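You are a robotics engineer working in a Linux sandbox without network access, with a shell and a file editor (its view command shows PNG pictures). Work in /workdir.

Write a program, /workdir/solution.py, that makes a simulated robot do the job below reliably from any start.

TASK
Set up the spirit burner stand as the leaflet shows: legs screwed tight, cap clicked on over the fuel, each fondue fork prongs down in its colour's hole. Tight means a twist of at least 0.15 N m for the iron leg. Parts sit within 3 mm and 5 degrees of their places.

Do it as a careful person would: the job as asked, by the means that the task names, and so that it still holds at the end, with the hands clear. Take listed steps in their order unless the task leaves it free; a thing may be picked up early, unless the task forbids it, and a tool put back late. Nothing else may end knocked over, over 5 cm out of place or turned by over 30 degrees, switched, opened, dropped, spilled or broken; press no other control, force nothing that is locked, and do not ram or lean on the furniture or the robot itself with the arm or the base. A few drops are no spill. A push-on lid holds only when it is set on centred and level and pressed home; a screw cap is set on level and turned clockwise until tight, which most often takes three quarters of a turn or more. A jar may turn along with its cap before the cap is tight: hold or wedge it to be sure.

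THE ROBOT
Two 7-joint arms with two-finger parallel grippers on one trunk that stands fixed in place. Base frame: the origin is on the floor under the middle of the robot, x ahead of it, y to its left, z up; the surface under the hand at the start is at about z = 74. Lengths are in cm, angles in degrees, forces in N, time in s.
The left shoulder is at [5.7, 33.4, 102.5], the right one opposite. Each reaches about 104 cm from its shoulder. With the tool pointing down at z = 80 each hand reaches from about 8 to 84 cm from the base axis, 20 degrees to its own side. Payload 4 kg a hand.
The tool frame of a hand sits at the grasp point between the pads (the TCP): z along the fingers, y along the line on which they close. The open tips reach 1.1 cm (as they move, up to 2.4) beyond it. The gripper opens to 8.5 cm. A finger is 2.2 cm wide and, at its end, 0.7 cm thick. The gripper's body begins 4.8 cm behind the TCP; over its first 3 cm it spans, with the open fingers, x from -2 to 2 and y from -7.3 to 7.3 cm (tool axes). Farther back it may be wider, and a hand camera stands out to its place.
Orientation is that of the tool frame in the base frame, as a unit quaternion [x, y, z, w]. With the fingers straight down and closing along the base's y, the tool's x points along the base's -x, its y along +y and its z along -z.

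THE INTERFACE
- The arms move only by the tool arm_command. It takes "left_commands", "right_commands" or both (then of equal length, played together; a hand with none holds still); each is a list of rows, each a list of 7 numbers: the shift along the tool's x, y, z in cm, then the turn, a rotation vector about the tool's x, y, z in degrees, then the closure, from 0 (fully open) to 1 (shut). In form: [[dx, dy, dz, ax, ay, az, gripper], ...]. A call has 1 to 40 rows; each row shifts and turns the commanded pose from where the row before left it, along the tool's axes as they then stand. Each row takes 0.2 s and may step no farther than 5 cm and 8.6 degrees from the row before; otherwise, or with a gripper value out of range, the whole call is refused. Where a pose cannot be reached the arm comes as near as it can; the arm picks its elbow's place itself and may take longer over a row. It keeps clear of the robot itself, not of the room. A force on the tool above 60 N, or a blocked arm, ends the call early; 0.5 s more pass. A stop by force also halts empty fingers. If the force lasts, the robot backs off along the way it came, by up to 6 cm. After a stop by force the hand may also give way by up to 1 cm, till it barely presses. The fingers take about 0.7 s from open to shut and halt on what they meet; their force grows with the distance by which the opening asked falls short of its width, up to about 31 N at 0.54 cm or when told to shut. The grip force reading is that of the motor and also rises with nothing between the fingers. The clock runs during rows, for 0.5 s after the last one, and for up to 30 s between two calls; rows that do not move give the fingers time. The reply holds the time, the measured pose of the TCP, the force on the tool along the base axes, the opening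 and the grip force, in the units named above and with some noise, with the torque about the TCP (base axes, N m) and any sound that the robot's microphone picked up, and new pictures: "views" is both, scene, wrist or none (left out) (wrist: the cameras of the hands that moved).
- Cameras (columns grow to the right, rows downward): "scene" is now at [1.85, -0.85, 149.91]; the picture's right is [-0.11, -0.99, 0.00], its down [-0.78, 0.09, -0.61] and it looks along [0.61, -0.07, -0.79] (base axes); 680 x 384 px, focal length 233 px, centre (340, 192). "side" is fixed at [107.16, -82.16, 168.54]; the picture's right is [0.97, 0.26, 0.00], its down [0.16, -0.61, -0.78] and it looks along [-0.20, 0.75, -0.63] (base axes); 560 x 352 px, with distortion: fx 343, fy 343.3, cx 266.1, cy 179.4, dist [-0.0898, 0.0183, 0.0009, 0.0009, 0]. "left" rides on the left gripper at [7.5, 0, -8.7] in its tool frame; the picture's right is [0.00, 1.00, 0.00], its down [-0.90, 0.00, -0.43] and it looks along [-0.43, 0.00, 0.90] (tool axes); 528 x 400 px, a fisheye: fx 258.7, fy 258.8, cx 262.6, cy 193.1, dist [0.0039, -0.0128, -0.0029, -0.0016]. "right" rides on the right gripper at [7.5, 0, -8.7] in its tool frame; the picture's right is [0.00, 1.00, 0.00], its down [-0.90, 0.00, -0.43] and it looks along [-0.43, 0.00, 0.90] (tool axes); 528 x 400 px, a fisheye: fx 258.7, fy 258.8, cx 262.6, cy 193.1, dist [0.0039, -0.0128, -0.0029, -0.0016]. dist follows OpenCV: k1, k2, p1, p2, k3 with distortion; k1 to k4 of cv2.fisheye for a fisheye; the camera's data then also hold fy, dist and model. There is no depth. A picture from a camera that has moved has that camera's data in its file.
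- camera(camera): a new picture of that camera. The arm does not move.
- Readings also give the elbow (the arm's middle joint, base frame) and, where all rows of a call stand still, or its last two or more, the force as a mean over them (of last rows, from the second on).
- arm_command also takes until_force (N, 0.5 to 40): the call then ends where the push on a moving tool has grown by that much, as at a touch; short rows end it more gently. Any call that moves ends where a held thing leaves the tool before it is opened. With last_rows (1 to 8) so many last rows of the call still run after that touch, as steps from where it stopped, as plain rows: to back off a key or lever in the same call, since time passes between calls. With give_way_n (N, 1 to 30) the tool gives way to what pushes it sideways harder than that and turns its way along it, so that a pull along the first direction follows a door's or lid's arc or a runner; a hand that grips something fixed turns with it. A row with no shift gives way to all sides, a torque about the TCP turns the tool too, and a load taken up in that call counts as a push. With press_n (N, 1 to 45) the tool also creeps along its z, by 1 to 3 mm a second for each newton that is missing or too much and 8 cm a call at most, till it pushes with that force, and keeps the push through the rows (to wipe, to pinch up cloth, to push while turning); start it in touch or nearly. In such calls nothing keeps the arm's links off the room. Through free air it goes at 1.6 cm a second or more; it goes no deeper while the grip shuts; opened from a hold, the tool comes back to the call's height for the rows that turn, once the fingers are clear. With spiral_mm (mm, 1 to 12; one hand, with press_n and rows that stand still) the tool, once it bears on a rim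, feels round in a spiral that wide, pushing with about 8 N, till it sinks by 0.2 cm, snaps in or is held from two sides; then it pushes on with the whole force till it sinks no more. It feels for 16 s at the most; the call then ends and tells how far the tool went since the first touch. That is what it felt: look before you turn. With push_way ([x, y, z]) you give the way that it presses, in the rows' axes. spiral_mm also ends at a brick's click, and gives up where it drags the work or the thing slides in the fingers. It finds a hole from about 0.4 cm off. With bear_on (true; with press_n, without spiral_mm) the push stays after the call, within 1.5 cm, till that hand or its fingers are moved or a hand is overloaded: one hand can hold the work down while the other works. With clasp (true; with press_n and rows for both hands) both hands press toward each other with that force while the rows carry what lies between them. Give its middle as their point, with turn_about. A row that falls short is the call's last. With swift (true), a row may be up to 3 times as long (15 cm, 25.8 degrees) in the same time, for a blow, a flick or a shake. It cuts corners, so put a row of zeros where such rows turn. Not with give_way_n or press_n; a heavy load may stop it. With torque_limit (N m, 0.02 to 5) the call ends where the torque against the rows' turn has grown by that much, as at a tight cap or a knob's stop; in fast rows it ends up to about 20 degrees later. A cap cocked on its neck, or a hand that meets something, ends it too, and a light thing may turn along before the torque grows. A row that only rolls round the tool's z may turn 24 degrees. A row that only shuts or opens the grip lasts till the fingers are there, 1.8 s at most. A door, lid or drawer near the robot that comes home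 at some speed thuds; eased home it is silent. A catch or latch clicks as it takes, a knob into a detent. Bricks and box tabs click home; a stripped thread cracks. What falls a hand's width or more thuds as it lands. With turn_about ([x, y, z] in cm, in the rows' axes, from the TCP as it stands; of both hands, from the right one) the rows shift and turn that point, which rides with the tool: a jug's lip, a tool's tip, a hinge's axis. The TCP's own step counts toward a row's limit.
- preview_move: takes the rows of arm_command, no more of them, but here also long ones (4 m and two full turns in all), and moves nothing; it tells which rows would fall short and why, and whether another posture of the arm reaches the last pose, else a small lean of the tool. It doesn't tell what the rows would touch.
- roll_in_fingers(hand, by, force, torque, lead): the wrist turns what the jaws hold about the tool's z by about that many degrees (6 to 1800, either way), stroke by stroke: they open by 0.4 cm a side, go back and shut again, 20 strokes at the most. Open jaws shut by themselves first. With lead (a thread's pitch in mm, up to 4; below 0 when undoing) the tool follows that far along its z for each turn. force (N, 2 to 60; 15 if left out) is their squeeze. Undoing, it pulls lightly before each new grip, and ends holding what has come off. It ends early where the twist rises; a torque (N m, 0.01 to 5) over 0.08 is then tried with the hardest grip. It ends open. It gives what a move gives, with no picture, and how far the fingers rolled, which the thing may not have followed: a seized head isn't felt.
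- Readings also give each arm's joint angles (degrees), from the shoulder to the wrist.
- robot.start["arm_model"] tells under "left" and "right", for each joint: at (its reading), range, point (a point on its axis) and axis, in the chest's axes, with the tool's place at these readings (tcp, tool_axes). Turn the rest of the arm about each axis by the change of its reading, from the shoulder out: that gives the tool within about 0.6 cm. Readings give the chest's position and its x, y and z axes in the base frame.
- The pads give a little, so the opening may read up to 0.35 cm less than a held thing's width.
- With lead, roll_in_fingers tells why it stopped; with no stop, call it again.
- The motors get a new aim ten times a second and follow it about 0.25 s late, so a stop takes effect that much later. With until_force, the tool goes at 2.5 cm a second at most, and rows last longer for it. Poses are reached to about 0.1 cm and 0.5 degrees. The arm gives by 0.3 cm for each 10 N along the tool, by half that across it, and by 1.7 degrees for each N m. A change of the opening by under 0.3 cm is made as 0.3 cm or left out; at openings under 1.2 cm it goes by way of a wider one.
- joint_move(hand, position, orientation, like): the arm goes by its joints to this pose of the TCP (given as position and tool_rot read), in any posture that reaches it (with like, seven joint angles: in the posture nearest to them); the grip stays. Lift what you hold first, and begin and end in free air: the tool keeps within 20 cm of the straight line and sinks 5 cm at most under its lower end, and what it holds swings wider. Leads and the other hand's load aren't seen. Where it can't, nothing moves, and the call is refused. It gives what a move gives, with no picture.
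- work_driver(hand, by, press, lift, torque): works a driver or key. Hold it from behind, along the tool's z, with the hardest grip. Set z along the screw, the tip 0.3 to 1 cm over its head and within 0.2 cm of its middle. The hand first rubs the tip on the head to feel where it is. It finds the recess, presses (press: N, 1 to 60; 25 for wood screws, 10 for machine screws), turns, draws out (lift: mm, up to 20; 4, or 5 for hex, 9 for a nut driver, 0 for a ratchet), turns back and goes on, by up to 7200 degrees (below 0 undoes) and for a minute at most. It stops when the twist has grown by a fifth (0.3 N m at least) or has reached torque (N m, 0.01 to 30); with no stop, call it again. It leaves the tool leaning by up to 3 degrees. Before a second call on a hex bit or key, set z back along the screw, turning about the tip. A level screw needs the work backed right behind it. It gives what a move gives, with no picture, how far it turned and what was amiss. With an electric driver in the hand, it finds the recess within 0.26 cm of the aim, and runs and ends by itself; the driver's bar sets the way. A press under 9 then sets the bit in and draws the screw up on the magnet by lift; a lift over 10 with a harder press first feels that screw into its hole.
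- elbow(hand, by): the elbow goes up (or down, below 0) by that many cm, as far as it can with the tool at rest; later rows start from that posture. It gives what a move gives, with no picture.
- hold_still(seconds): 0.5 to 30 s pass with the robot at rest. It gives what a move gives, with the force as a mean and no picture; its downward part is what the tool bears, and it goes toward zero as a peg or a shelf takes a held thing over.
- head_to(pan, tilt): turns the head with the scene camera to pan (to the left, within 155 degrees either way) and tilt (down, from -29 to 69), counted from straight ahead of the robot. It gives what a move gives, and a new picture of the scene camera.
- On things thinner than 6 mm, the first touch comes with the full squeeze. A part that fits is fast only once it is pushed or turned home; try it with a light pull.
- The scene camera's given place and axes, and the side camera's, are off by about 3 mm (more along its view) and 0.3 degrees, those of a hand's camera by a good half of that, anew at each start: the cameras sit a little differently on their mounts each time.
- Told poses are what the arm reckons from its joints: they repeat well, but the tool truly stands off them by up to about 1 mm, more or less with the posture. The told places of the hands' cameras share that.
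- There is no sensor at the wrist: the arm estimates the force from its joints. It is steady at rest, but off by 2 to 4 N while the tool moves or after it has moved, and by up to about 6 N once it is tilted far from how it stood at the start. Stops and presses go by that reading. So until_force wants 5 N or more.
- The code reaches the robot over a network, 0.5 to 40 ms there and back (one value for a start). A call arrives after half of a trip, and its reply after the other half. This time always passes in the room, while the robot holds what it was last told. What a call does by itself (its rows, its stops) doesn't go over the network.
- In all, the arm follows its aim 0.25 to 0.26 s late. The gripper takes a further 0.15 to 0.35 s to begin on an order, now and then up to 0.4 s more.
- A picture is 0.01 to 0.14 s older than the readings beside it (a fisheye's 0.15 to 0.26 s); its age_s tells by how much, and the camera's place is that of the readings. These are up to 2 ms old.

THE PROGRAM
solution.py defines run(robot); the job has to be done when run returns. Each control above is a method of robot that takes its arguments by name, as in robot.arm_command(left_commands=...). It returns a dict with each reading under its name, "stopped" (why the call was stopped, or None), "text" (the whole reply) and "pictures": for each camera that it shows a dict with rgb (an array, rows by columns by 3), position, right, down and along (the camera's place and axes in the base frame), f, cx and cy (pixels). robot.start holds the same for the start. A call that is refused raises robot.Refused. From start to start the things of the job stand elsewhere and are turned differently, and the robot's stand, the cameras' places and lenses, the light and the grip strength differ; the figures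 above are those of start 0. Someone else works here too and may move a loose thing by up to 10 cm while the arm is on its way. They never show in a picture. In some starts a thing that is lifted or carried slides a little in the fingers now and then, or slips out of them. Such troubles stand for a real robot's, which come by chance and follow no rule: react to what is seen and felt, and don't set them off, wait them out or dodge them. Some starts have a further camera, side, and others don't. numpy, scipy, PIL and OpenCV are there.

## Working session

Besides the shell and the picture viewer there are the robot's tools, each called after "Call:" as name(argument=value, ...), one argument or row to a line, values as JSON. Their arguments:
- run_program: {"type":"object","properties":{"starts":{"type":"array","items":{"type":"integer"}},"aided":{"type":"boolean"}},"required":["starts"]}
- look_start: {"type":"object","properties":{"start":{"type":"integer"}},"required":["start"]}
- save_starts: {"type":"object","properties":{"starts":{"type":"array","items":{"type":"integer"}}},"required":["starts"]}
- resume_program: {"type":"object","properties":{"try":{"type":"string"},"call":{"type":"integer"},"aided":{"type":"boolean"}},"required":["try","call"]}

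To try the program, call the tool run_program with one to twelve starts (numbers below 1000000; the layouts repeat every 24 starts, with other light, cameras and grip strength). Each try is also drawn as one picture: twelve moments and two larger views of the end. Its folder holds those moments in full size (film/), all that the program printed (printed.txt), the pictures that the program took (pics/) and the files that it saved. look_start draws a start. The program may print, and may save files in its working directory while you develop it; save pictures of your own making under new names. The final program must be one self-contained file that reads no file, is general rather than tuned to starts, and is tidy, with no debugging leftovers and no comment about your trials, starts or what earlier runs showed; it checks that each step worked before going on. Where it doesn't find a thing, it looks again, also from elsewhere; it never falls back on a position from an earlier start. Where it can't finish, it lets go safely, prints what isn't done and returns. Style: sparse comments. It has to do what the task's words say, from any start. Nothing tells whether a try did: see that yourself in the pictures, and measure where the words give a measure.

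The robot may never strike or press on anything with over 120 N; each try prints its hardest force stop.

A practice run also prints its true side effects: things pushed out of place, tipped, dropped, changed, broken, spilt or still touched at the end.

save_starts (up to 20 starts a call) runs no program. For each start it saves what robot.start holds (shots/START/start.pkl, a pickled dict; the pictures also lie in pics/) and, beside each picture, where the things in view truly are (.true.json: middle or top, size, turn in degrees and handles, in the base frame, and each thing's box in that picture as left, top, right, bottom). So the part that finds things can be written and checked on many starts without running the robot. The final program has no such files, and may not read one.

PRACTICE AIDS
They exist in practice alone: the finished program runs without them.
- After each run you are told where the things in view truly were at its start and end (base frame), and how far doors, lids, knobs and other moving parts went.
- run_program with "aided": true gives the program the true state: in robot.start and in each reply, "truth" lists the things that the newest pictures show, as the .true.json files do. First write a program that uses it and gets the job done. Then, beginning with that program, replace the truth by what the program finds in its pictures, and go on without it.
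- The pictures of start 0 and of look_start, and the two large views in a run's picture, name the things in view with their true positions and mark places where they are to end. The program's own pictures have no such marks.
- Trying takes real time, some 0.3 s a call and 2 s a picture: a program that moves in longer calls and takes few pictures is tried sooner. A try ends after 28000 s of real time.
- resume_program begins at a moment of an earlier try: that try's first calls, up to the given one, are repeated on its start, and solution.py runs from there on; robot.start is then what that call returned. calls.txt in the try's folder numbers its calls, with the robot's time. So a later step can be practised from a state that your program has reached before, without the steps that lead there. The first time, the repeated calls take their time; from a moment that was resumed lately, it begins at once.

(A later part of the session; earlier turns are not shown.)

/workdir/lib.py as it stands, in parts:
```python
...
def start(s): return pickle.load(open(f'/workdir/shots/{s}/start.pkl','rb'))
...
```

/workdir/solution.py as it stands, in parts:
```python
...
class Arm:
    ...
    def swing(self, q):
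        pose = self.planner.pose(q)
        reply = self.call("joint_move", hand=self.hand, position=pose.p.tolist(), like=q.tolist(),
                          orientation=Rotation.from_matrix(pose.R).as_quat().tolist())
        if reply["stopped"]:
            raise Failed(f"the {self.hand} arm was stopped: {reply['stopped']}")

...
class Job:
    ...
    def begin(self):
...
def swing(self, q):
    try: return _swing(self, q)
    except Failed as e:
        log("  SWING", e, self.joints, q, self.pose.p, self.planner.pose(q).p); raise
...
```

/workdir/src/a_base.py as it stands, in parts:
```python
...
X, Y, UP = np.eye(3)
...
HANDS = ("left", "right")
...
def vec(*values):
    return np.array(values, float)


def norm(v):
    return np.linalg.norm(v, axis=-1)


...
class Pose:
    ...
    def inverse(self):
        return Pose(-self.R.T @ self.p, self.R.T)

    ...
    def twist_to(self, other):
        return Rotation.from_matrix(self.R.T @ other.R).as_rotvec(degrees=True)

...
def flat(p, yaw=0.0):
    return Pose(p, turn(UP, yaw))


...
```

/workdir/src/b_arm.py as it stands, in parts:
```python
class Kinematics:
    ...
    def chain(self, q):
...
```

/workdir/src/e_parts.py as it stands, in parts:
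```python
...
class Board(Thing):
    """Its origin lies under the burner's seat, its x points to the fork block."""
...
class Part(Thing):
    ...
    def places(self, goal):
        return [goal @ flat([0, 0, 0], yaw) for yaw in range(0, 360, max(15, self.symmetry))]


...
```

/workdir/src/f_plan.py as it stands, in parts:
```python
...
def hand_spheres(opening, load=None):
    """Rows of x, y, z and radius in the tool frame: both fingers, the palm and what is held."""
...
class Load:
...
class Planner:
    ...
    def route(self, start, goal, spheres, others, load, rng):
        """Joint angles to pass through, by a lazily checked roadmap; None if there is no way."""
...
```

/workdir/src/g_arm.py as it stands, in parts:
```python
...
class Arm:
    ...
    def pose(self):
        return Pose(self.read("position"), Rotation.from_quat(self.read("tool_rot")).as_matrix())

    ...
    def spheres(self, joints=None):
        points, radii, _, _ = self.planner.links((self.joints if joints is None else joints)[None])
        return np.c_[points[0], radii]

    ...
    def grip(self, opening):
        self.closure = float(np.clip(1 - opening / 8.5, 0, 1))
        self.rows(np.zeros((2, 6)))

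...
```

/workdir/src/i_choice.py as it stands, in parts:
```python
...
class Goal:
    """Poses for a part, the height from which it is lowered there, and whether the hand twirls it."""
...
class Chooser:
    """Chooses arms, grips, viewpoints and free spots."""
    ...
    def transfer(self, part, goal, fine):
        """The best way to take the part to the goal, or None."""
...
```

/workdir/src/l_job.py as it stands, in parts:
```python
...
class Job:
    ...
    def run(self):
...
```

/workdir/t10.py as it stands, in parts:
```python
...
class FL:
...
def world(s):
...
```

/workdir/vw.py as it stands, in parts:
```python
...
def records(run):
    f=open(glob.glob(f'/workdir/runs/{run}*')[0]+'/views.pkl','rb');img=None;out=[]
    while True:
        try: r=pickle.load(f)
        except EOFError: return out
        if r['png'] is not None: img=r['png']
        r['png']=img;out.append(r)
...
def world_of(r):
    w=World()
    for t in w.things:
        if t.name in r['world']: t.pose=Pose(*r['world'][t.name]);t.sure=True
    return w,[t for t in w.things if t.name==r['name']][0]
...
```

```bash
cd /workdir; grep -v "  fit " runs/020_start3/log.txt | cut -c1-200 | awk 'NR>1' | sed -n '14,40p;100,175p'
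```

```text
[87s c60] grasp burner cup right cost 5.4 tilt 12 to [52.57  2.38 76.  ]
[98s c66]   locate burner cup True 0.57/134 at [ 78.47 -37.3   76.  ] by [ 0.07 -0.02  0.  ] 0.0deg
[102s c69]   locate burner cup True 0.65/136 at [ 78.4  -37.33  76.  ] by [-0.07 -0.02  0.  ] 0.0deg
[105s c72]   locate burner cup True 0.61/138 at [ 78.38 -37.33  76.  ] by [-0.02 -0.01  0.  ] 0.0deg
[110s c77]   grasped 5.0
[129s c92]   LOWERED burner cup -0.30 off [0.02 0.05] F [ 0.2 -0.8  0.3]
[133s c96]   locate burner cup False 0.46/114 at [52.5   2.33 78.  ] by [-0.04 -0.04  0.  ] 0.0deg
[145s c100]   locate burner cup True 0.70/112 at [52.52  2.29 78.  ] by [-0.04  0.03  0.  ] 0.0deg
[145s c100] DONE burner cup [-0.03  0.03  2.  ] 75.0 lean 0.0
[158s c104] survey unsure: [] missing: []
[158s c104] grasp fuel tin right cost 5.2 tilt 12 to [52.52  2.29 76.4 ]
[168s c109]   locate fuel tin True 0.68/72 at [ 79.6  -16.56  76.8 ] by [-0.05 -0.02  0.  ] 0.0deg
[172s c112]   locate fuel tin True 0.74/72 at [ 79.61 -16.58  76.8 ] by [ 0.   -0.02  0.  ] 0.0deg
[175s c115]   locate fuel tin True 0.71/72 at [ 79.56 -16.58  76.8 ] by [-0.05  0.    0.  ] 0.0deg
[181s c120]   grasped 4.09
[200s c136]   LOWERED fuel tin 1.85 off [-0.08  0.07] F [-0.2  0.6  0. ]
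[209s c137]   stopped arm_command stopped in row 8 (right hand): it sank and bears again, or is held from two sides; the commanded pose is now the measured one
[209s c137]   spiral ['the right tool went since the first touch: [-0.16, -0.39, 0.0]', 'stopped in row 8 (right hand): it sank and bears again, or is held from two sides; the commanded pose is now th
[212s c141]   locate fuel tin True 0.72/72 at [52.48  2.15 79.2 ] by [ 0.11 -0.28  0.  ] 0.0deg
[212s c141] DONE fuel tin [ 0.   -0.18  2.4 ] 75.0 lean 0.0
[218s c145] survey unsure: [] missing: []
[218s c145] grasp burner cap right cost 2.9 tilt 0 to [52.37  2.43 77.4 ]
[224s c149]   locate burner cap True 0.96/84 at [ 58.66 -44.    76.2 ] by [0.   0.01 0.  ] 0.0deg
[228s c152]   locate burner cap True 0.89/84 at [ 58.65 -44.    76.2 ] by [-0.01 -0.    0.  ] 0.0deg
[231s c155]   locate burner cap True 0.90/84 at [ 58.65 -44.09  76.2 ] by [ 0.   -0.09  0.  ] 0.0deg
[234s c157]   grasped 5.72
[252s c172]   LOWERED burner cap 1.05 off [-0.03  0.06] F [-1.   0.3  0.7]
[858s c416]   LOWERED leg 3 0.06 off [-0.02 -0.02] F [1.3 0.3 0.1]
[862s c420]   locate leg 3 True 0.89/143 at [52.09 17.99 78.7 ] by [ 0.09 -0.01  0.  ] 0.0deg
[862s c420] grasp leg 3 right cost 2.8 tilt 0 to [58.33 -0.27 76.  ]
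[870s c425]   locate leg 3 True 0.75/106 at [52.   17.96 78.7 ] by [-0.08 -0.03  0.  ] 0.0deg
[873s c428]   locate leg 3 True 0.75/116 at [51.99 17.89 78.7 ] by [-0.01 -0.08  0.  ] 0.0deg
[876s c431]   locate leg 3 True 0.76/123 at [52.01 17.9  78.7 ] by [0.02 0.02 0.  ] 0.0deg
[881s c436]   grasped 2.56
[894s c447]   LOWERED leg 3 0.53 off [0.   0.04] F [-0.5  0.9  1.6]
[959s c448]   roll [58.46, -0.26, 83.67] ['fingers rolled: 960.0', 'strokes: 6']
[1013s c449]   stopped roll_in_fingers the twist at the wrist rose to the torque asked for
[1013s c449]   roll [58.51, -0.28, 83.58] ['fingers rolled: 476.0', 'strokes: 5', 'stopped: the twist at the wrist rose to the torque asked for']
[1017s c453]   locate leg 3 True 0.55/111 at [58.36 -0.29 80.7 ] by [-0.09  0.02  0.  ] 0.0deg
[1017s c453] DONE leg 3 [ 5.54 -3.2   2.  ] -15.0 lean 0.0
[1028s c457] survey unsure: [] missing: []
[1028s c457] grasp pot ring left cost 2.6 tilt 0 to [52.5   2.04 84.5 ]
[1037s c461]   locate pot ring True 0.97/180 at [58.33 40.9  74.  ] by [-0.    0.03 -0.  ] 0.1deg
[1040s c464]   locate pot ring True 0.97/154 at [58.33 40.9  74.  ] by [-0. -0. -0.] 0.0deg
[1043s c467]   locate pot ring True 0.90/134 at [58.31 40.9  74.  ] by [-0.02  0.    0.  ] 0.1deg
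[1048s c472]   grasped 4.28
[1065s c488]   LOWERED pot ring 0.04 off [0.   0.02] F [-1.1  1.6 -2.9]
[1069s c492]   locate pot ring True 0.82/158 at [52.49  2.09 84.5 ] by [ 0.04 -0.01 -0.  ] 0.8deg
[1069s c492] DONE pot ring [-0.  -0.  10.5] 0.0 lean 0.0
[1077s c496] survey unsure: [] missing: []
[1077s c496] grasp caquelon left cost 3.0 tilt 0 to [52.45  2.09 85.32]
[1084s c501]   locate caquelon True 0.75/150 at [79.09 42.93 80.  ] by [-0.05 -0.17  0.  ] 0.7deg
[1088s c504]   locate caquelon True 0.74/135 at [79.09 43.15 80.  ] by [-0.    0.22 -0.  ] 1.1deg
[1091s c507]   locate caquelon True 0.79/119 at [79.1  43.18 80.  ] by [ 0.01  0.03 -0.  ] 1.4deg
[1096s c512]   grasped 0.76
[1113s c528]   LOWERED caquelon 0.17 off [-0.02 -0.04] F [ 0.1  1.2 -2. ]
[1117s c532]   locate caquelon True 0.87/135 at [52.64  2.08 91.32] by [ 0.05 -0.04  0.  ] 1.4deg
[1117s c532] DONE caquelon [ 0.26 -0.04 11.32] -127.5 lean 0.0
[1123s c536] survey unsure: [] missing: []
[1123s c536] grasp red fork left cost 4.2 tilt 45 to [67.6  -1.73 76.05]
[1141s c542]   locate red fork True 0.99/153 at [ 47.03 -15.6   76.1 ] by [ 0.14  0.09 -0.  ] 0.2deg
[1144s c545]   locate red fork True 0.98/129 at [ 47.01 -15.62  76.1 ] by [-0.02 -0.02  0.  ] 0.1deg
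[1148s c548]   locate red fork True 0.96/99 at [ 46.98 -15.62  76.1 ] by [-0.03  0.   -0.  ] 0.0deg
[1152s c553]   grasped 1.08
[1155s c556] !! 1155 s: the left arm finds no free way
[1179s c560] !! the left arm finds no free way
[1196s c566] survey unsure: [('red fork', [47.0, -16.0])] missing: []
[1202s c570]   locate red fork True 0.92/153 at [ 46.97 -15.66  76.06] by [-0.06 -0.08 -0.  ] 0.2deg
[1202s c570] grasp red fork left cost 4.9 tilt 45 to [67.6  -1.73 76.05]
[1223s c579]   locate red fork True 0.96/153 at [ 47.13 -15.61  76.06] by [ 0.15  0.05 -0.  ] 0.2deg
[1227s c582]   locate red fork True 0.95/129 at [ 47.09 -15.65  76.06] by [-0.03 -0.04  0.  ] 0.1deg
[1230s c585]   locate red fork True 0.97/99 at [ 47.07 -15.62  76.06] by [-0.02  0.03 -0.  ] 0.0deg
[1235s c590]   grasped 1.08
[1237s c593] !! 1237 s: the left arm finds no free way
[1262s c597] !! the left arm finds no free way
[1278s c603] survey unsure: [('red fork', [47.0, -16.0])] missing: []
[1283s c606]   locate red fork True 0.92/153 at [ 47.1  -15.59  75.9 ] by [-0.19  0.07  0.  ] 0.2deg
[1283s c606] grasp red fork left cost 4.9 tilt 45 to [67.6  -1.73 76.05]
[1303s c613]   locate red fork True 0.99/153 at [ 47.35 -15.56  75.9 ] by [0.25 0.04 0.  ] 0.2deg
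[1307s c616]   locate red fork True 0.94/129 at [ 47.22 -15.58  75.9 ] by [-0.13 -0.02  0.  ] 0.0deg
[1310s c619]   locate red fork True 0.94/101 at [ 47.27 -15.58  75.9 ] by [ 0.04 -0.    0.  ] 0.2deg
[1314s c624]   grasped 1.08
[1343s c642]   LOWERED red fork -0.18 off [-0.09  0.04] F [ 0.2 -0.5  4.6]
[1349s c646]   locate red fork True 0.93/122 at [67.6  -1.08 93.55] by [-0.07  0.52 -0.  ] 7.5deg
[1349s c646] DONE red fork [14.5  -5.47  2.05] -90.0 lean 0.0
[1363s c650] survey unsure: [] missing: []
[1363s c650] grasp yellow fork left cost 4.4 tilt 45 to [67.1   2.35 76.05]
[1380s c657]   locate yellow fork True 0.96/153 at [ 47.71 -19.77  76.1 ] by [0.16 0.03 0.  ] 0.2deg
[1384s c660]   locate yellow fork True 0.96/129 at [ 47.67 -19.81  76.1 ] by [-0.04 -0.04  0.  ] 0.0deg
[1387s c663]   locate yellow fork True 0.95/99 at [ 47.64 -19.78  76.1 ] by [-0.03  0.03 -0.  ] 0.3deg
[1392s c668]   grasped 1.08
[1394s c671] !! 1394 s: the left arm finds no free way
[1417s c675] !! the left arm finds no free way
[1433s c680] survey unsure: [('yellow fork', [48.0, -20.0])] missing: []
[1437s c683]   locate yellow fork True 0.89/153 at [ 47.69 -19.98  76.13] by [-0.03 -0.03  0.  ] 0.5deg
[1437s c683] grasp yellow fork left cost 5.3 tilt 45 to [67.1   2.35 76.05]
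[1456s c690]   locate yellow fork True 0.93/153 at [ 47.81 -19.91  76.13] by [0.12 0.07 0.  ] 0.4deg
[1460s c693]   locate yellow fork True 0.94/129 at [ 47.78 -19.92  76.13] by [-0.03 -0.    0.  ] 0.1deg
[1463s c696]   locate yellow fork True 0.96/100 at [ 47.78 -19.91  76.13] by [-0.    0.01  0.  ] 0.3deg
[1468s c701]   grasped 1.12
[1470s c704] !! 1470 s: the left arm finds no free way
[1493s c708] !! the left arm finds no free way
[1509s c714] survey unsure: [('yellow fork', [48.0, -20.0])] missing: []
```

View /workdir/runs/020_start2/film.png

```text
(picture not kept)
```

```bash
cd /workdir && grep -v "  fit " runs/020_start3/log.txt | cut -c1-230 | sed -n '40,66p'; echo ------; grep -n "" runs/020_start4/log.txt | cut -c1-200 | awk -F'[][]' '{split($2,a," "); t=a[1]+0; if ((t>195&&t<310)||(t>1060&&t<1260)) print}' | cut -d: -f2-
```

```text
[234s c157]   grasped 5.72
[252s c172]   LOWERED burner cap 1.05 off [-0.03  0.06] F [-1.   0.3  0.7]
[268s c173]   stopped arm_command stopped in row 8 (right hand): it sank and bears again, or is held from two sides; the commanded pose is now the measured one
[268s c173]   spiral ['the right tool went since the first touch: [0.02, -0.2, -0.59]', 'stopped in row 8 (right hand): it sank and bears again, or is held from two sides; the commanded pose is now the measured one']
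[272s c175] !! 272 s: the cap does not click
[285s c186]   LOWERED burner cap -0.17 off [0.07 0.02] F [0.8 0.5 2.6]
[289s c190]   locate burner cap True 0.98/84 at [36.72 -0.11 76.2 ] by [-0.28 -0.11  0.  ] 0.0deg
[295s c194] survey unsure: [] missing: []
[295s c194] grasp burner cap left cost 3.0 tilt 0 to [52.34  2.4  77.4 ]
[304s c199]   locate burner cap True 1.00/84 at [36.67 -0.06 76.2 ] by [-0.05  0.06  0.  ] 0.0deg
[308s c202]   locate burner cap True 1.00/84 at [36.68 -0.07 76.2 ] by [ 0.01 -0.02  0.  ] 0.0deg
[311s c205]   locate burner cap True 0.99/84 at [36.68 -0.05 76.2 ] by [-0.    0.02 -0.  ] 0.0deg
[316s c210]   grasped 5.72
[334s c225]   LOWERED burner cap 0.12 off [ 0.06 -0.02] F [-0.6  0.6  0.5]
[336s c226]   heard snap arm_command
[342s c231]   locate burner cap True 1.00/84 at [52.36  2.16 79.6 ] by [ 0.08 -0.06  0.  ] 0.0deg
[342s c231] DONE burner cap [-0.04  0.02  3.4 ] 75.0 lean 0.0
[348s c235] survey unsure: [] missing: []
[348s c235] grasp leg 1 right cost 7.4 tilt 35 to [49. 24. 74.]
[365s c241]   locate leg 1 True 0.85/124 at [38.73 22.64 75.25] by [-0.02 -0.09 -0.  ] 0.2deg
[369s c244]   locate leg 1 True 0.76/108 at [38.71 22.72 75.25] by [-0.02  0.07 -0.  ] 0.1deg
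[372s c247]   locate leg 1 True 0.75/95 at [38.66 22.74 75.25] by [-0.04  0.03  0.  ] 0.1deg
[377s c252]   grasped 2.59
[400s c266]   LOWERED leg 1 0.29 off [-0.06  0.07] F [-2.4  0.4  1.6]
[404s c270]   locate leg 1 True 0.99/115 at [48.8  24.06 78.7 ] by [-0.2   0.06 -0.  ] 0.0deg
[404s c270] grasp leg 1 left cost 3.3 tilt 0 to [51.45  8.47 76.  ]
[415s c276]   locate leg 1 True 0.94/104 at [48.85 24.03 78.7 ] by [ 0.05 -0.03  0.  ] 0.0deg
------
[196s c142]   locate burner cap True 0.89/84 at [ 82.46 -27.57  76.2 ] by [0.09 0.06 0.  ] 0.0deg
[199s c145]   locate burner cap True 0.98/84 at [ 82.48 -27.61  76.2 ] by [ 0.02 -0.04  0.  ] 0.0deg
[202s c148]   locate burner cap True 0.86/84 at [ 82.46 -27.63  76.2 ] by [-0.02 -0.01  0.  ] 0.0deg
[207s c153]   grasped 5.68
[210s c156]     fit burner cap hand 0.48/64 [-0.    0.01 -0.02  0.    0.   -0.  ] sd [0.01 0.02 0.03 0.2  0.15 0.2 ]
[210s c156]     fit burner cap hand 0.61/64 [-0.02 -0.03 -0.05 -0.08  1.23  0.  ] sd [0.06 0.02 0.11 0.46 1.38 0.5 ]
[210s c156]     fit burner cap hand 0.61/64 [-0.06 -0.02 -0.8  -0.1   0.75  0.  ] sd [0.06 0.02 0.14 0.46 1.72 0.5 ]
[210s c156]     fit burner cap hand 0.55/67 [-0.28 -0.03  0.07  0.04 22.13 -0.01] sd [0.05 0.03 0.15 0.46 1.12 0.5 ]
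[212s c157]   stopped joint_move stopped (right hand): the held thing left the tool; the commanded pose is now the measured one
[212s c157]   SWING the burner cap slipped out of the fingers [  4.6  62.4 -28.9  45.8  20.   67.   31.6] [ 12.74  52.43 -30.    60.98  13.42  66.36  62.5 ] [ 73.84 -11.96  84.81] [60.09 -0.14 88.8
[212s c157] !! 212 s: the burner cap slipped out of the fingers
[223s c163] survey unsure: [('burner cap', [74.0, -13.0])] missing: []
[232s c168]   locate burner cap True 1.00/84 at [ 73.15 -12.7   76.2 ] by [-0.75  0.36 -0.  ] 0.0deg
[232s c168] grasp burner cap right cost 2.9 tilt 0 to [60.04  0.05 77.4 ]
[239s c172]   locate burner cap True 0.82/84 at [ 73.2  -12.65  76.2 ] by [ 0.05  0.05 -0.  ] 0.0deg
[243s c175]   locate burner cap True 0.65/84 at [ 73.22 -12.68  76.2 ] by [ 0.02 -0.03 -0.  ] 0.0deg
[246s c178]   locate burner cap True 0.74/84 at [ 73.2  -12.73  76.2 ] by [-0.01 -0.05  0.  ] 0.0deg
[251s c183]   grasped 5.68
[254s c186]     fit burner cap hand 0.56/62 [-0.   -0.   -0.06  0.02  0.02 -0.  ] sd [0.01 0.02 0.03 0.2  0.15 0.2 ]
[254s c186]     fit burner cap hand 0.60/62 [-0.02 -0.01 -0.04  0.09  0.59 -0.  ] sd [0.1  0.02 0.1  0.43 1.13 0.5 ]
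[254s c186]     fit burner cap hand 0.28/64 [  0.12  -0.11  -0.39   0.03 -17.81   0.01] sd [0.12 0.04 0.14 0.5  2.55 0.5 ]
[254s c186]     fit burner cap hand 0.47/68 [ 0.08 -0.01  0.18 -0.03 -5.08 -0.  ] sd [0.07 0.03 0.14 0.49 1.88 0.5 ]
[257s c189]     fit burner cap hand 0.45/62 [-0.   -0.    0.01  0.01  0.01 -0.  ] sd [0.01 0.03 0.03 0.2  0.15 0.2 ]
[257s c189]     fit burner cap hand 0.53/62 [-0.01 -0.01  0.02 -0.01  1.03  0.  ] sd [0.11 0.03 0.11 0.43 1.32 0.5 ]
[257s c189]     fit burner cap hand 0.38/68 [ 0.05  0.    0.98 -0.02 -4.8  -0.  ] sd [0.08 0.02 0.13 0.48 1.91 0.5 ]
[257s c189]     fit burner cap hand 0.38/68 [ 0.08  0.    0.25 -0.02 -5.51 -0.  ] sd [0.06 0.02 0.13 0.48 2.03 0.5 ]
[257s c189]     fit board aim 0.92/158 [ 0.03  0.03 -0.    0.   -0.    0.05] sd [0.01 0.01 0.   0.   0.   0.13]
[257s c189]     fit burner cup aim 0.82/65 [ 0.02  0.03  0.   -0.    0.   -0.  ] sd [0.02 0.03 0.   0.   0.   0.  ]
[261s c192]     fit burner cap hand 0.47/62 [ 0. -0. -0.  0.  0. -0.] sd [0.01 0.03 0.03 0.2  0.15 0.2 ]
[261s c192]     fit burner cap hand 0.58/62 [-0.02 -0.   -0.05  0.    2.37 -0.  ] sd [0.11 0.03 0.11 0.46 1.06 0.5 ]
[261s c192]     fit burner cap hand 0.47/68 [ 0.09 -0.    0.76 -0.01 -7.61 -0.  ] sd [0.08 0.02 0.12 0.49 1.63 0.5 ]
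[261s c192]     fit burner cap hand 0.43/68 [ 0.14 -0.01  0.11  0.   -7.14  0.  ] sd [0.06 0.02 0.13 0.5  1.75 0.5 ]
[261s c192]     fit board aim 0.90/289 [-0.   -0.   -0.    0.   -0.    0.01] sd [0.01 0.01 0.   0.   0.   0.1 ]
[261s c192]     fit burner cup aim 0.81/75 [ 0.  0.  0. -0. -0. -0.] sd [0.02 0.02 0.   0.   0.   0.  ]
[269s c198]   LOWERED burner cap 0.18 off [ 0.02 -0.05] F [-0.6  0.7  1.6]
[272s c199]   heard snap arm_command
[277s c204]   locate burner cap True 0.75/84 at [60.23  0.02 79.6 ] by [ 0.09 -0.1   0.  ] 0.0deg
[277s c204] DONE burner cap [-0.03 -0.09  3.4 ] -75.0 lean 0.0
[284s c208] survey unsure: [] missing: []
[284s c208] grasp leg 1 left cost 6.4 tilt 25 to [55. 21. 74.]
[293s c213]   locate leg 1 True 0.89/133 at [57.66 35.7  75.25] by [-0.02  0.03  0.  ] 0.0deg
[297s c216]   locate leg 1 True 0.85/104 at [55.85 45.52 75.25] by [-1.81  9.82 -0.  ] 2.5deg
[297s c216] !! 297 s: the leg 1 has moved
[308s c222] survey unsure: [] missing: []
[308s c222] grasp leg 1 left cost 6.0 tilt 35 to [49. 21. 74.]
[1067s c513]   LOWERED pot ring 0.11 off [-0.08  0.03] F [ 0.8 -0.6 -5.2]
[1071s c517]   locate pot ring True 0.83/159 at [59.38 -0.28 84.5 ] by [-0.09 -0.09  0.  ] 0.7deg
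[1071s c517] DONE pot ring [-0.   0.  10.5] -0.0 lean 0.0
[1083s c521] survey unsure: [] missing: []
[1083s c521] grasp caquelon left cost 2.9 tilt 0 to [59.47 -0.2  85.32]
[1090s c526]   locate caquelon True 0.93/151 at [75.86 37.63 80.  ] by [ 0.    0.06 -0.  ] 0.0deg
[1094s c529]   locate caquelon True 0.92/137 at [75.87 37.63 80.  ] by [0.01 0.   0.  ] 0.1deg
[1097s c532]   locate caquelon True 0.95/120 at [75.91 37.67 80.  ] by [0.04 0.04 0.  ] 0.2deg
[1102s c537]   grasped 0.8
[1104s c540]     fit caquelon hand 0.89/100 [-0.01  0.09  0.   -0.11  0.17 -0.15] sd [0.02 0.02 0.04 0.22 0.29 0.23]
[1106s c541]   stopped joint_move stopped (left hand): the held thing left the tool; the commanded pose is now the measured one
[1106s c541]   SWING the caquelon slipped out of the fingers [ -8.2  53.3 -28.3  51.9  22.8  78.9  88.3] [ -6.38  52.27 -28.29  52.28  22.53  79.85  83.17] [69.14 30.14 91.33] [68.44 28.2  92.21]
[1106s c541] !! 1106 s: the caquelon slipped out of the fingers
[1115s c547] survey unsure: [('caquelon', [65.0, 32.0])] missing: []
[1122s c551]   locate caquelon True 0.91/205 at [65.   32.28 80.  ] by [ 0.04  0.25 -0.  ] 3.7deg
[1122s c551] grasp caquelon left cost 2.5 tilt 0 to [59.47 -0.2  85.32]
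[1127s c555]   locate caquelon True 0.83/151 at [65.01 32.34 80.  ] by [ 0.01  0.07 -0.  ] 0.1deg
[1131s c558]   locate caquelon True 0.82/136 at [65.02 32.37 80.  ] by [ 0.01  0.03 -0.  ] 0.1deg
[1134s c561]   locate caquelon True 0.81/121 at [65.02 32.42 80.  ] by [-0.    0.04  0.  ] 0.1deg
[1138s c566]   grasped 0.8
[1141s c569]     fit caquelon hand 0.80/100 [-0.04  0.09 -0.06 -0.37 -0.22  0.12] sd [0.03 0.02 0.05 0.27 0.31 0.24]
[1141s c569]     fit caquelon hand 0.81/100 [-0.04  0.09 -0.09 -0.46 -0.45  0.11] sd [0.04 0.02 0.06 0.35 0.43 0.32]
[1146s c573]     fit caquelon hand 0.72/101 [-0.01  0.   -0.   -0.13 -0.19  0.07] sd [0.03 0.02 0.05 0.28 0.35 0.25]
[1146s c573]     fit caquelon hand 0.65/99 [ 0.35 -0.05 -0.32 -2.07 -2.11 -1.75] sd [0.04 0.04 0.1  0.46 0.54 0.4 ]
[1146s c573]     fit board aim 0.97/36 [ 0.03 -0.14 -0.    0.    0.   -0.01] sd [0.06 0.03 0.   0.   0.   0.27]
[1146s c573]     fit pot ring aim 0.91/55 [-0.05  0.2   0.   -0.    0.   -0.  ] sd [0.02 0.03 0.   0.   0.   0.96]
[1148s c576]     fit caquelon hand 0.76/101 [-0.   -0.    0.01  0.06 -0.05 -0.04] sd [0.03 0.02 0.05 0.28 0.34 0.25]
[1148s c576]     fit caquelon hand 0.68/99 [ 0.36 -0.05 -0.34 -2.03 -1.98 -1.94] sd [0.04 0.04 0.09 0.44 0.58 0.41]
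[1148s c576]     fit board aim 0.99/72 [-0.01  0.01 -0.    0.    0.   -0.01] sd [0.04 0.03 0.   0.   0.   0.2 ]
[1148s c576]     fit pot ring aim 0.97/102 [ 0.02  0.02  0.   -0.    0.    0.8 ] sd [0.02 0.02 0.   0.   0.   0.67]
[1156s c582]   LOWERED caquelon 0.25 off [-0.02  0.02] F [ 0.3 -0.7 -5.1]
[1159s c586]   locate caquelon True 0.77/138 at [59.53 -0.05 91.32] by [0.07 0.05 0.  ] 0.5deg
[1159s c586] DONE caquelon [ 0.28 -0.07 11.32] -129.7 lean 0.0
[1167s c590] survey unsure: [] missing: []
[1167s c590] grasp red fork left cost 4.2 tilt 45 to [63.93 14.72 76.05]
[1184s c596]   locate red fork True 0.96/153 at [ 55.48 -18.22  76.1 ] by [ 0.14 -0.23 -0.  ] 0.1deg
[1188s c599]   locate red fork True 0.89/129 at [ 55.42 -18.25  76.1 ] by [-0.06 -0.03  0.  ] 0.0deg
[1191s c602]   locate red fork True 0.91/103 at [ 55.47 -18.23  76.1 ] by [ 0.05  0.02 -0.  ] 0.0deg
[1195s c607]   grasped 1.09
[1198s c610]     fit red fork hand 0.86/63 [-0.   -0.01  0.08  0.   -0.   -0.12] sd [0.01 0.01 0.07 0.2  0.15 0.11]
[1212s c614]     fit red fork hand 0.75/61 [-0.   -0.01 -0.18  0.12 -0.    0.  ] sd [0.01 0.02 0.02 0.14 0.15 0.2 ]
[1212s c614]     fit red fork hand 0.80/61 [-0.02  0.01 -0.22  0.32  2.27 -0.02] sd [0.15 0.02 0.08 0.16 6.67 0.5 ]
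[1212s c614]     fit board aim 0.05/44 [-0.04 -0.   -0.   -0.   -0.    0.07] sd [0.18 0.27 0.   0.   0.   0.88]
[1212s c614]   locate board False 0.18/55 at [59.48  6.29 76.  ] by [0.51 1.65 0.  ] 2.2deg
[1212s c614] !! 1212 s: the board is not where it was
[1224s c619]     fit red fork hand 0.82/61 [ 0.01  0.01 -0.12  0.    0.01  0.06] sd [0.01 0.02 0.07 0.2  0.15 0.15]
[1224s c619]     fit red fork hand 0.89/63 [ 0.05 -0.02  0.08  0.04  2.    0.34] sd [0.11 0.02 0.34 0.5  7.08 0.16]
[1226s c620]   LOWERED red fork 1.64 off [ 0.1  -0.13] F [ 0.3  0.7 -0.7]
[1229s c622]   heard thud arm_command
[1230s c623] !! the red fork met something on the way down
[1236s c627] survey unsure: [('board', [59.0, 5.0]), ('red fork', [43.0, 7.0])] missing: []
[1243s c631]   locate red fork True 0.80/153 at [43.02  6.55 76.59] by [ 0.07 -0.91 -0.  ] 1.2deg
[1246s c634]   locate board True 0.97/157 at [58.9   4.69 76.  ] by [-0.06  0.05  0.  ] 0.0deg
[1246s c634] grasp red fork left cost 4.0 tilt 45 to [63.86 14.77 76.05]
[1254s c639]   locate red fork True 0.77/153 at [43.01  6.78 76.59] by [-0.01  0.23 -0.  ] 0.0deg
[1257s c642]   locate red fork True 1.00/129 at [43.03  6.69 74.55] by [ 0.02 -0.09 -2.04] 0.5deg
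[1257s c642] !! 1257 s: the red fork has moved
```

View /workdir/runs/020_start4/film.png

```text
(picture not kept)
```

```bash
cd /workdir && cat t10.py; cat tune.py | head -30; awk '$1>=608 && $1<=616' runs/020_start4/calls.txt; ls runs/020_start4 runs/020_start4/film
```

```text
from lib import *
class FL:
    def __init__(s,st): s.readings=dict(st)
def world(s):
    w=World();fill(w,truth(s))
    for k in (s+24,s+48):
        for t in (w.leaflet,w.rest):
            if t.pose is None and k<64: t.pose=getattr(fill(World(),truth(k)),'leaflet' if t is w.leaflet else 'rest').pose
    if w.rest.pose is None: w.rest.pose=flat(at_height(np.mean([f.pose@(13*UP) for f in w.forks],0),74),bearing(w.forks[0].pose.z))
    L=FL(start(s));A=[Arm(h,L,w) for h in HANDS];A[0].other,A[1].other=A[1],A[0]
    for a in A: L.readings[a.hand+'_joint angles']=a.planner.parked
    w.low,w.high=vec(24,-62),vec(104,62)
    return w,A,Chooser(w,A)
if __name__=='__main__':
  for s in map(int,sys.argv[1:]):
    w,A,C=world(s);B=w.board.pose;out=[];t0=time.time()
    steps=[(w.cup,flat([0,0,2]),9),(w.tin,flat([0,0,2.4]),9),(w.cap,flat([0,0,3.4]),9),*[(l,flat(p),5) for l,p in zip(w.legs,Board.studs)],(w.ring,flat([0,0,10.53]),4),(w.pot,flat([0,0,11.35],230),4),*[(f,flat(Board.holes[f.colour]-4*UP),7) for f in w.forks]]
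    for part,home,rise in steps:
        tw=isinstance(part,Leg);G=Goal(part.places(B@home),rise,tw);o=''
        for hop in range(3):
            ly=tw and part.pose.z[2]<.7
            p=None if ly else C.transfer(part,G,True)
            if p: o+=f'{p.arm.hand[0]}{p.cost:.1f}';break
            p=C.staging(part,part.stood if tw else part.laid,ly,G)
            if not p and ly: p=C.staging(part,part.laid,False)
            if not p: o+='FAIL';break
            o+=p.arm.hand[0].upper()+'>';part.pose=p.goal
        part.pose=B@home;out.append(o)
    print(s,'L' if w.leaflet.pose else '-',B.p[:2].round(),' '.join(out),f'{time.time()-t0:.0f}s',flush=True)
from lib import *
import vw
def looks():
    for d,P,n,pic,m in pickle.load(open('looks.pkl','rb')):
        w=World()
        for t in w.things:
            if t.name in P: t.pose=Pose(*P[t.name])
        yield d,w,n,View(pic,Pose(*m),8.5)
def tune(make,P,items,slack,reaches=(6,4,3,2,2,2),prior=.3,bias=.25,pivot=(0,0,0)):
    """items: [view,pose,in_sight]"""
    keys=list(P);p0=np.array([P[k] for k in keys],float);p=p0.copy();n=len(p);xs=np.zeros((len(items),7));sp=np.maximum(np.r_[slack,bias],1e-5)
    for reach in reaches:
        rows=[]
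        for i,(v,pose0,ins) in enumerate(items):
            fr=Pose(pose0@pivot);pose=nudged(pose0,xs[i],fr);eye=pose.inverse()@v.pose.p
            out=lambda e,p=p:make(dict(zip(keys,p)),e)
            E=out(eye);tag=lambda e:np.c_[E,np.arange(len(E))]
            J,miss,wt,ed=Fit.measure(v,tag,pose0,xs[i],fr,reach,ins)
            idx=ed[:,15].astype(int);pix,nor,*_=edge_profiles(v,E,pose,reach);G=np.zeros((len(idx),n))
            for k in range(n):
                for h in(1e-4,-1e-4):
                    E2=out(eye,p+h*np.eye(n)[k])
                    if len(E2)==len(E): G[:,k]=((v.project(pose@E2[:,:3])-pix)*nor).sum(1)[idx]/h;break
            G[np.abs(G)>300]=0
            rows.append((J,G,miss,wt))
        st=np.zeros_like(xs);dp=np.zeros(n)
        for sc in np.geomspace(max(reach/2,.6),.45,6):
            H=np.eye(n)/prior**2;b=-(p-p0)/prior**2;back=[]
            for i,(J,G,miss,wt) in enumerate(rows):
                w=wt/(1+((miss-J@st[i]-G@dp)/sc)**2)**2
608 1196.7 s arm_command
609 1197.7 s hold_still
610 1197.8 s camera
611 1204.7 s joint_move
612 1210.5 s joint_move
613 1211.5 s hold_still
614 1211.6 s camera
615 1215.0 s arm_command
616 1218.6 s joint_move
runs/020_start4:
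calls.txt
film
film.png
log.txt
pics
printed.txt
solution.py
views.pkl

runs/020_start4/film:
00_0s.png
01_81s.png
02_219s.png
03_360s.png
04_677s.png
05_1013s.png
06_1167s.png
07_1236s.png
08_1324s.png
09_1464s.png
10_1647s.png
11_1779s.png
```

```bash
cd /workdir && cat > t13.py <<'E'
from t10 import *
import vw
def state(run,n,done):
    s=int(run.split('start')[1])%24
    r=[r for r in vw.records(run) if r['n']<=n][-1]
    w,_=vw.world_of(r)
    L=FL(start(s));A=[Arm(h,L,w) for h in HANDS];A[0].other,A[1].other=A[1],A[0]
    for a in A: L.readings[a.hand+'_joint angles']=a.planner.parked
    w.low,w.high=vec(24,-62),vec(104,62)
    for p in w.parts[:done]: p.home=w.board.pose.inverse()@p.pose
    return w,A,Chooser(w,A)
def fork_route(w,A,C,f,seed=1):
    G=Goal(f.places(w.board.pose@flat(Board.holes[f.colour]-5*UP)),8)
    p=C.transfer(f,G,True);a=p.arm
    tool=f.pose@p.grip+4*UP
    q,ok=a.planner.chain.inverse(tool.p[None],tool.R[None],p.above_part[2],p.above_part[5]<0)
    load=Load(f,p.grip.inverse(),p.hold)
    t=time.time()
    way=a.planner.route(q[0],p.above_goal,hand_spheres(1.1,load),a.other.spheres(),load,np.random.default_rng(seed))
    print(a.hand,q[0].round(),'->',p.above_goal.round(),tool.p,a.planner.pose(p.above_goal).p,f'{time.time()-t:.1f}s')
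    if way is not None:
        for x in way: print('   ',x.round(),a.planner.pose(x).p.round(1))
    return a,q[0],p,load,way
if __name__=='__main__':
    for run,n in(('020_start4',590),('020_start3',536)):
        w,A,C=state(run,n,8)
        for seed in (1,2,3): fork_route(w,A,C,w.forks[0],seed)
E
python t13.py
```

```text
left [  48.   64.  -30.   69.   84.   66. -116.] -> [ 16.  30. -30.  96.  71.  57.  77.] [ 55.958 -17.92   81.489] [ 62.621  14.218 100.892] 0.8s
    [ 34.  33. -30.  61.  55.  80.  12.] [ 59.3  -1.8 114.4]
    [ 16.  30. -30.  96.  71.  57.  77.] [ 62.6  14.2 100.9]
left [  48.   64.  -30.   69.   84.   66. -116.] -> [ 16.  30. -30.  96.  71.  57.  77.] [ 55.958 -17.92   81.489] [ 62.621  14.218 100.892] 0.6s
    [ 31.  30. -30.  59.  52.  79.  22.] [ 60.   -0.2 118.2]
    [ 16.  30. -30.  96.  71.  57.  77.] [ 62.6  14.2 100.9]
left [  48.   64.  -30.   69.   84.   66. -116.] -> [ 16.  30. -30.  96.  71.  57.  77.] [ 55.958 -17.92   81.489] [ 62.621  14.218 100.892] 0.5s
    [ 35.  33. -30.  60.  55.  80.   7.] [ 59.1  -2.8 114.6]
    [ 16.  30. -30.  96.  71.  57.  77.] [ 62.6  14.2 100.9]
left [  53.   60.  -30.   82.   82.   70. -129.] -> [  -2.   48.  -30.   63.  -23.   56. -103.] [ 47.513 -15.587  81.489] [ 67.382  -0.364 100.939] 6.3s
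left [  53.   60.  -30.   82.   82.   70. -129.] -> [  -2.   48.  -30.   63.  -23.   56. -103.] [ 47.513 -15.587  81.489] [ 67.382  -0.364 100.939] 5.7s
left [  53.   60.  -30.   82.   82.   70. -129.] -> [  -2.   48.  -30.   63.  -23.   56. -103.] [ 47.513 -15.587  81.489] [ 67.382  -0.364 100.939] 0.8s
    [  53.   43.  -30.   73.   67.   77. -108.] [ 47.8 -15.3 100.2]
    [  18.   40.  -30.   64.   15.   60. -106.] [ 59.4  -6.5 100.8]
    [  -2.   48.  -30.   63.  -23.   56. -103.] [ 67.4  -0.4 100.9]
```

```bash
cd /workdir && cat src/[a-y]_*.py > solution.py && cat >> solution.py <<'E'


import pickle
def run(robot):
    job = Job(robot); arm = job.arms[0]; job.begin(); out = []
    Q = [[48, 54, -30, 69, 84, 66, -116], [34, 33, -30, 61, 55, 80, 12], [16, 30, -30, 96, 71, 57, 77], [16, 30, -30, 96, 71, 57, 17], [16, 30, -30, 96, 71, 57, -100],
         [16, 30, -30, 96, 11, 57, -100], [16, 30, -30, 96, 11, 87, -100], [-14, 30, -30, 96, 11, 87, -100], [-14, 30, -30, 76, 11, 87, -100], [-14, 20, -30, 76, 11, 87, -100],
         [-14, 20, -50, 76, 11, 87, -100], [-10, 22, -48, 78, 13, 85, -96], [16, 30, -30, 96, 71, 57, -60], [34, 33, -30, 61, 55, 80, 12], [25, 31.5, -30, 78.5, 63, 68.5, 44.5], [16, 30, -30, 96, 71, 57, 77]]
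    for q in np.array(Q, float):
        a, t = arm.joints, job.link.readings["clock"]
        try: arm.swing(q)
        except Failed as e: print(e); continue
        out.append((a, q, arm.joints, job.link.readings["clock"] - t))
    print(job.link.readings["text"][-600:])
    pickle.dump(out, open("swings.pkl", "wb"))
E
```

```text
(no output)
```

Call:
run_program(
  starts=[3],
  aided=true,
)

```text
start 3: the program ran to its end; ended at 83 s after 33 calls; force stops 0; side effects: none; picture: runs/021_start3/film.png
truly, at the start (base frame, cm): fondue board middle [56.3, 2.9, 77.5], turned 8.0 degrees; burner cup middle [78.4, -37.2, 75.2], turned 92.0 degrees; fuel tin middle [79.6, -16.5, 75.4], turned 102.0 degrees; pot ring middle [58.3, 41.0, 74.7], turned -94.0 degrees; small caquelon middle [81.6, 40.7, 77.4], turned -45.0 degrees; red dipping fork middle [53.4, -14.6, 76.1], turned -81.0 degrees; yellow dipping fork middle [54.0, -18.8, 76.1], turned -81.0 degrees; green dipping fork middle [54.7, -22.9, 76.1], turned -81.0 degrees; blue dipping fork middle [55.4, -27.1, 76.1], turned -81.0 degrees; iron leg middle [45.1, 19.1, 75.3], turned 104.0 degrees; iron leg middle [38.7, 22.7, 75.3], turned -70.0 degrees; iron leg middle [57.3, 21.3, 75.3], turned 48.0 degrees; burner cap middle [58.7, -43.9, 75.1], turned -179.0 degrees; fork rest middle [52.4, -21.2, 75.0], turned -81.0 degrees
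truly, at the end (base frame, cm): fondue board middle [56.3, 2.9, 77.5], turned 8.0 degrees; burner cup middle [78.4, -37.2, 75.2], turned 92.0 degrees; fuel tin middle [79.6, -16.5, 75.4], turned 102.0 degrees; pot ring middle [58.3, 41.0, 74.7], turned -94.0 degrees; small caquelon middle [81.6, 40.7, 77.4], turned -45.0 degrees; red dipping fork middle [53.4, -14.6, 76.1], turned -81.0 degrees; yellow dipping fork middle [54.0, -18.8, 76.1], turned -81.0 degrees; green dipping fork middle [54.7, -22.9, 76.1], turned -81.0 degrees; blue dipping fork middle [55.4, -27.1, 76.1], turned -81.0 degrees; iron leg middle [45.1, 19.1, 75.3], turned 104.0 degrees; iron leg middle [38.7, 22.7, 75.3], turned -70.0 degrees; iron leg middle [57.3, 21.3, 75.3], turned 48.0 degrees; burner cap middle [58.7, -43.9, 75.1], turned -179.0 degrees; leaflet middle [93.9, 4.5, 87.3], turned -90.0 degrees
, 1.3]
left_moment: [-0.25, 0.0, -0.07]
left_opening: 8.51
left_finger_force: 0.1
left_joint angles: [15.6, 30.0, -30.5, 96.0, 71.1, 57.1, 76.8]
left_elbow: [26.19, 27.99, 139.09]
right_position: [34.04, -56.0, 107.01]
right_tool_rot: [0.766, 0.643, 0.002, 0.001]
right_force: [0.4, 0.8, 1.2]
right_moment: [-0.09, 0.07, -0.01]
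right_opening: 8.51
right_finger_force: 0.1
right_joint angles: [-64.0, 9.1, -28.6, 93.3, 4.2, 78.6, 115.0]
right_elbow: [8.21, -39.0, 144.1]
chest position: [0.01, -0.01, 102.48]
chest axes: [[1.0, 0.0, 0.0], [0.0, 1.0, 0.0], [0.0, 0.0, 1.0]]
head pan, tilt: [-0.1, 52.1]
```

```bash
cd /workdir && python - <<'E'
from t10 import *
w,A,C=world(3);P=A[0].planner
for a,q,b,t in pickle.load(open('runs/021_start3/swings.pkl','rb')):
    pa,pb=P.pose(a),P.pose(q)
    path=np.array([P.pose(x).p for x in np.linspace(a,q,30)])
    print((q-a).round(), 'err',(b-q).round(1), f't {t:.1f} dist {norm(pb.p-pa.p):.0f} len {norm(np.diff(path,axis=0)).sum():.0f} rot {norm(pa.twist_to(pb)):.0f} max {np.abs(q-a).max():.0f}')
E
```

```text
[ 114.   45.    1.  -24.   79.  -12. -230.] err [ 1.4 -0.7  3.2 -0.2 -2.6 -1.7  1. ] t 12.4 dist 80 len 95 rot 101 max 230
[-15. -20.  -3.  -8. -26.  16. 127.] err [ 1.  -0.3  2.   0.2 -1.  -0.7  0.3] t 7.1 dist 27 len 27 rot 91 max 127
[-19.  -3.  -2.  35.  17. -22.  65.] err [ 0.7  0.   0.8 -0.2 -0.5  0.1  0.2] t 4.0 dist 21 len 21 rot 85 max 65
[ -1.   0.  -1.   0.   0.  -0. -60.] err [ 1.5 -0.4  2.2  0.  -0.9 -0.8  0.3] t 3.8 dist 0 len 0 rot 60 max 60
[  -2.    0.   -2.    0.    1.    1. -117.] err [ 0.5 -0.2  0.9 -0.1 -0.5 -0.4  0.3] t 6.6 dist 0 len 0 rot 117 max 117
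[ -0.   0.  -1.   0. -60.   0.  -0.] err [-0.7  0.2 -1.3  0.   0.9  0.2 -1. ] t 3.7 dist 26 len 27 rot 60 max 60
[ 1. -0.  1.  0. -1. 30.  1.] err [-0.8  0.1 -0.9  0.   0.2  0.   0. ] t 2.3 dist 16 len 16 rot 30 max 30
[-29.  -0.   1.   0.  -0.   0.   0.] err [ 0.   0.1 -0.1 -0.1  0.1  0.2  0. ] t 2.0 dist 16 len 16 rot 30 max 29
[  0.  -0.   0. -20.  -0.  -0.   0.] err [ 1.5 -0.3  2.5 -0.1 -1.1 -0.1  1. ] t 1.7 dist 16 len 16 rot 20 max 20
[ -2. -10.  -2.   0.   1.   0.  -1.] err [ 1.5 -0.4  2.6  0.1 -1.2 -0.3  1. ] t 1.2 dist 7 len 7 rot 10 max 10
[ -2.   0. -23.  -0.   1.   0.  -1.] err [ 0.5 -0.2  1.  -0.1 -0.5  0.   0.6] t 1.7 dist 14 len 14 rot 20 max 23
[ 4.  2.  1.  2.  2. -2.  3.] err [ 1.  -0.3  1.4 -0.1 -0.6  0.   0.6] t 0.9 dist 3 len 3 rot 7 max 4
[ 25.   8.  17.  18.  59. -28.  35.] err [ 0.3 -0.1  0.5 -0.1 -0.4 -0.3  0.5] t 3.7 dist 19 len 22 rot 93 max 59
[ 18.   3.  -0. -35. -16.  23.  72.] err [ 0.3 -0.1  0.5  0.2 -0.1 -0.3 -0.2] t 4.3 dist 21 len 21 rot 52 max 72
[ -9.  -1.  -0.  17.   8. -11.  33.] err [ 0.5 -0.1  0.9  0.1 -0.3 -0.4  0. ] t 2.6 dist 11 len 11 rot 42 max 33
[-10.  -1.  -1.  17.   8. -11.  32.] err [-0.4  0.  -0.5  0.   0.1  0.1 -0.2] t 2.3 dist 11 len 11 rot 43 max 32
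```

```bash
cd /workdir && awk '$1>=590 && $1<=600' runs/020_start4/calls.txt; python vw.py 020_start4 596f 610f 614:boardf 634f
```

```text
590 1167.1 s camera
591 1168.9 s arm_command
592 1174.6 s joint_move
593 1179.8 s joint_move
594 1183.0 s joint_move
595 1184.0 s hold_still
596 1184.0 s camera
597 1186.5 s arm_command
598 1187.5 s hold_still
599 1187.5 s camera
600 1189.5 s arm_command
```

View /workdir/v/a.png

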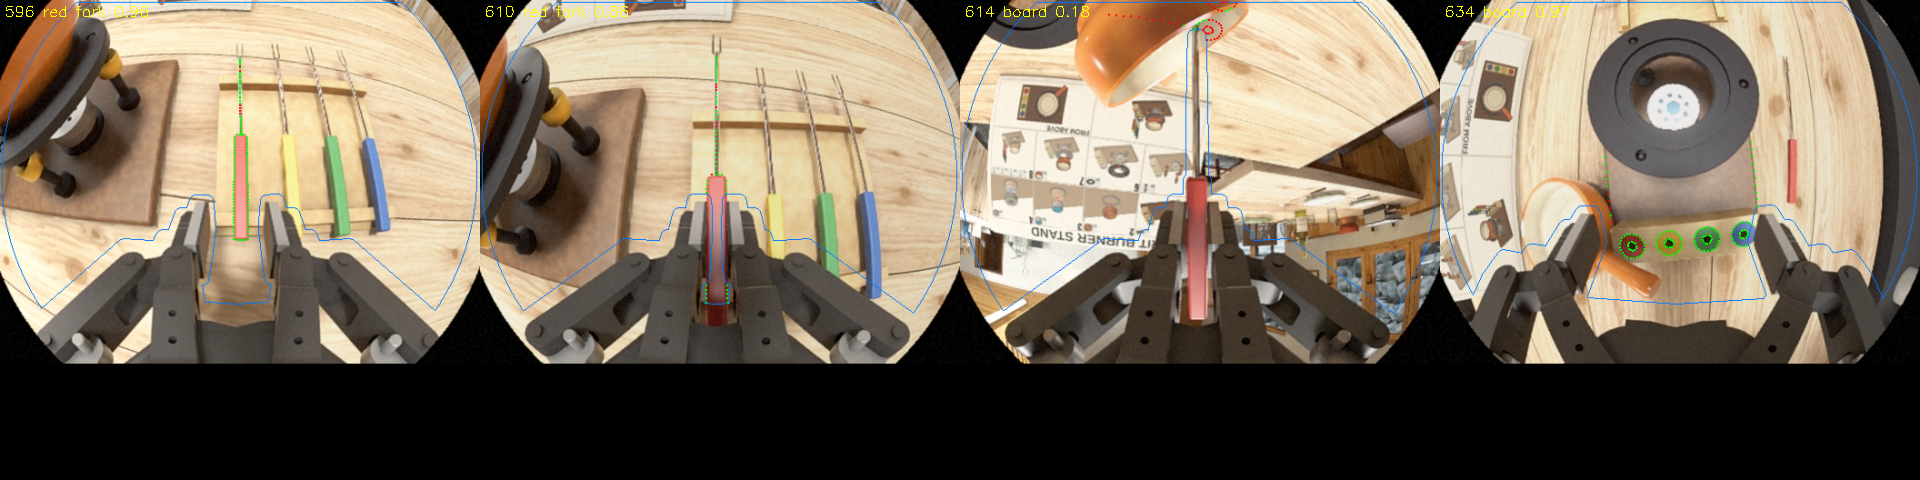

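```bash
cd /workdir && python - <<'E'
from t13 import *
w,A,C=state('020_start4',590,8)
R=vw.records('020_start4')
for n,a,stop,tgt in((156,A[1],[4.6,62.4,-28.9,45.8,20.,67.,31.6],[12.74,52.43,-30.,60.98,13.42,66.36,62.5]),(540,A[0],[-8.2,53.3,-28.3,51.9,22.8,78.9,88.3],[-6.38,52.27,-28.29,52.28,22.53,79.85,83.17])):
    r=[r for r in R if r['n']==n][0];T=Pose(*r['tool'])
    for sw in(-26,-28,-30):
        q,_=a.planner.chain.inverse(T.p[None],T.R[None],sw,False)
        print(q[0].round(1),((stop-q[0])/(np.array(tgt)-q[0])).round(2))
for n in (610,614):
    r=[r for r in R if r['n']==n][0];T=Pose(*r['tool'])
    for fl in (False,True): print(n,A[0].planner.chain.inverse(T.p[None],T.R[None],-30,fl)[0].round(),T.p)
    print([t.pose.p for t in vw.world_of(r)[0].things if t.name=='caquelon'])
E
```

```text
[ -2.9  71.4 -26.   32.1  24.2  67.4   4.3] [0.48 0.47 0.72 0.47 0.39 0.39 0.47]
[ -3.3  71.6 -28.   32.1  26.2  67.7   3.7] [0.49 0.48 0.45 0.47 0.49 0.51 0.47]
[ -3.7  71.9 -30.   32.   28.3  67.9   3.1] [0.51 0.49  inf 0.48 0.56 0.59 0.48]
[-16.3  59.2 -26.   52.2  23.5  72.7 113. ] [ 0.82  0.85  1.   -2.13  0.71  0.87  0.83]
[-16.9  59.6 -28.   52.1  25.3  73.  112.1] [ 0.83  0.86  1.03 -1.25  0.9   0.86  0.82]
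[-17.6  60.  -30.   52.1  27.1  73.4 111.3] [ 0.84  0.87  0.99 -0.76  0.94  0.85  0.82]
610 [[  48.   64.  -30.   69.   84.   66. -116.]] [ 56.133 -18.117  81.504]
610 [[ 48.  64. -30.  69. -96. -66.  64.]] [ 56.133 -18.117  81.504]
[array([59.531, -0.051, 85.32 ])]
614 [[ 16.  30. -30.  96.  71.  57.  77.]] [ 62.653  14.154 100.901]
614 [[  16.   30.  -30.   96. -109.  -57. -103.]] [ 62.653  14.154 100.901]
[array([59.531, -0.051, 85.32 ])]<stdin>:8: RuntimeWarning: divide by zero encountered in divide
```

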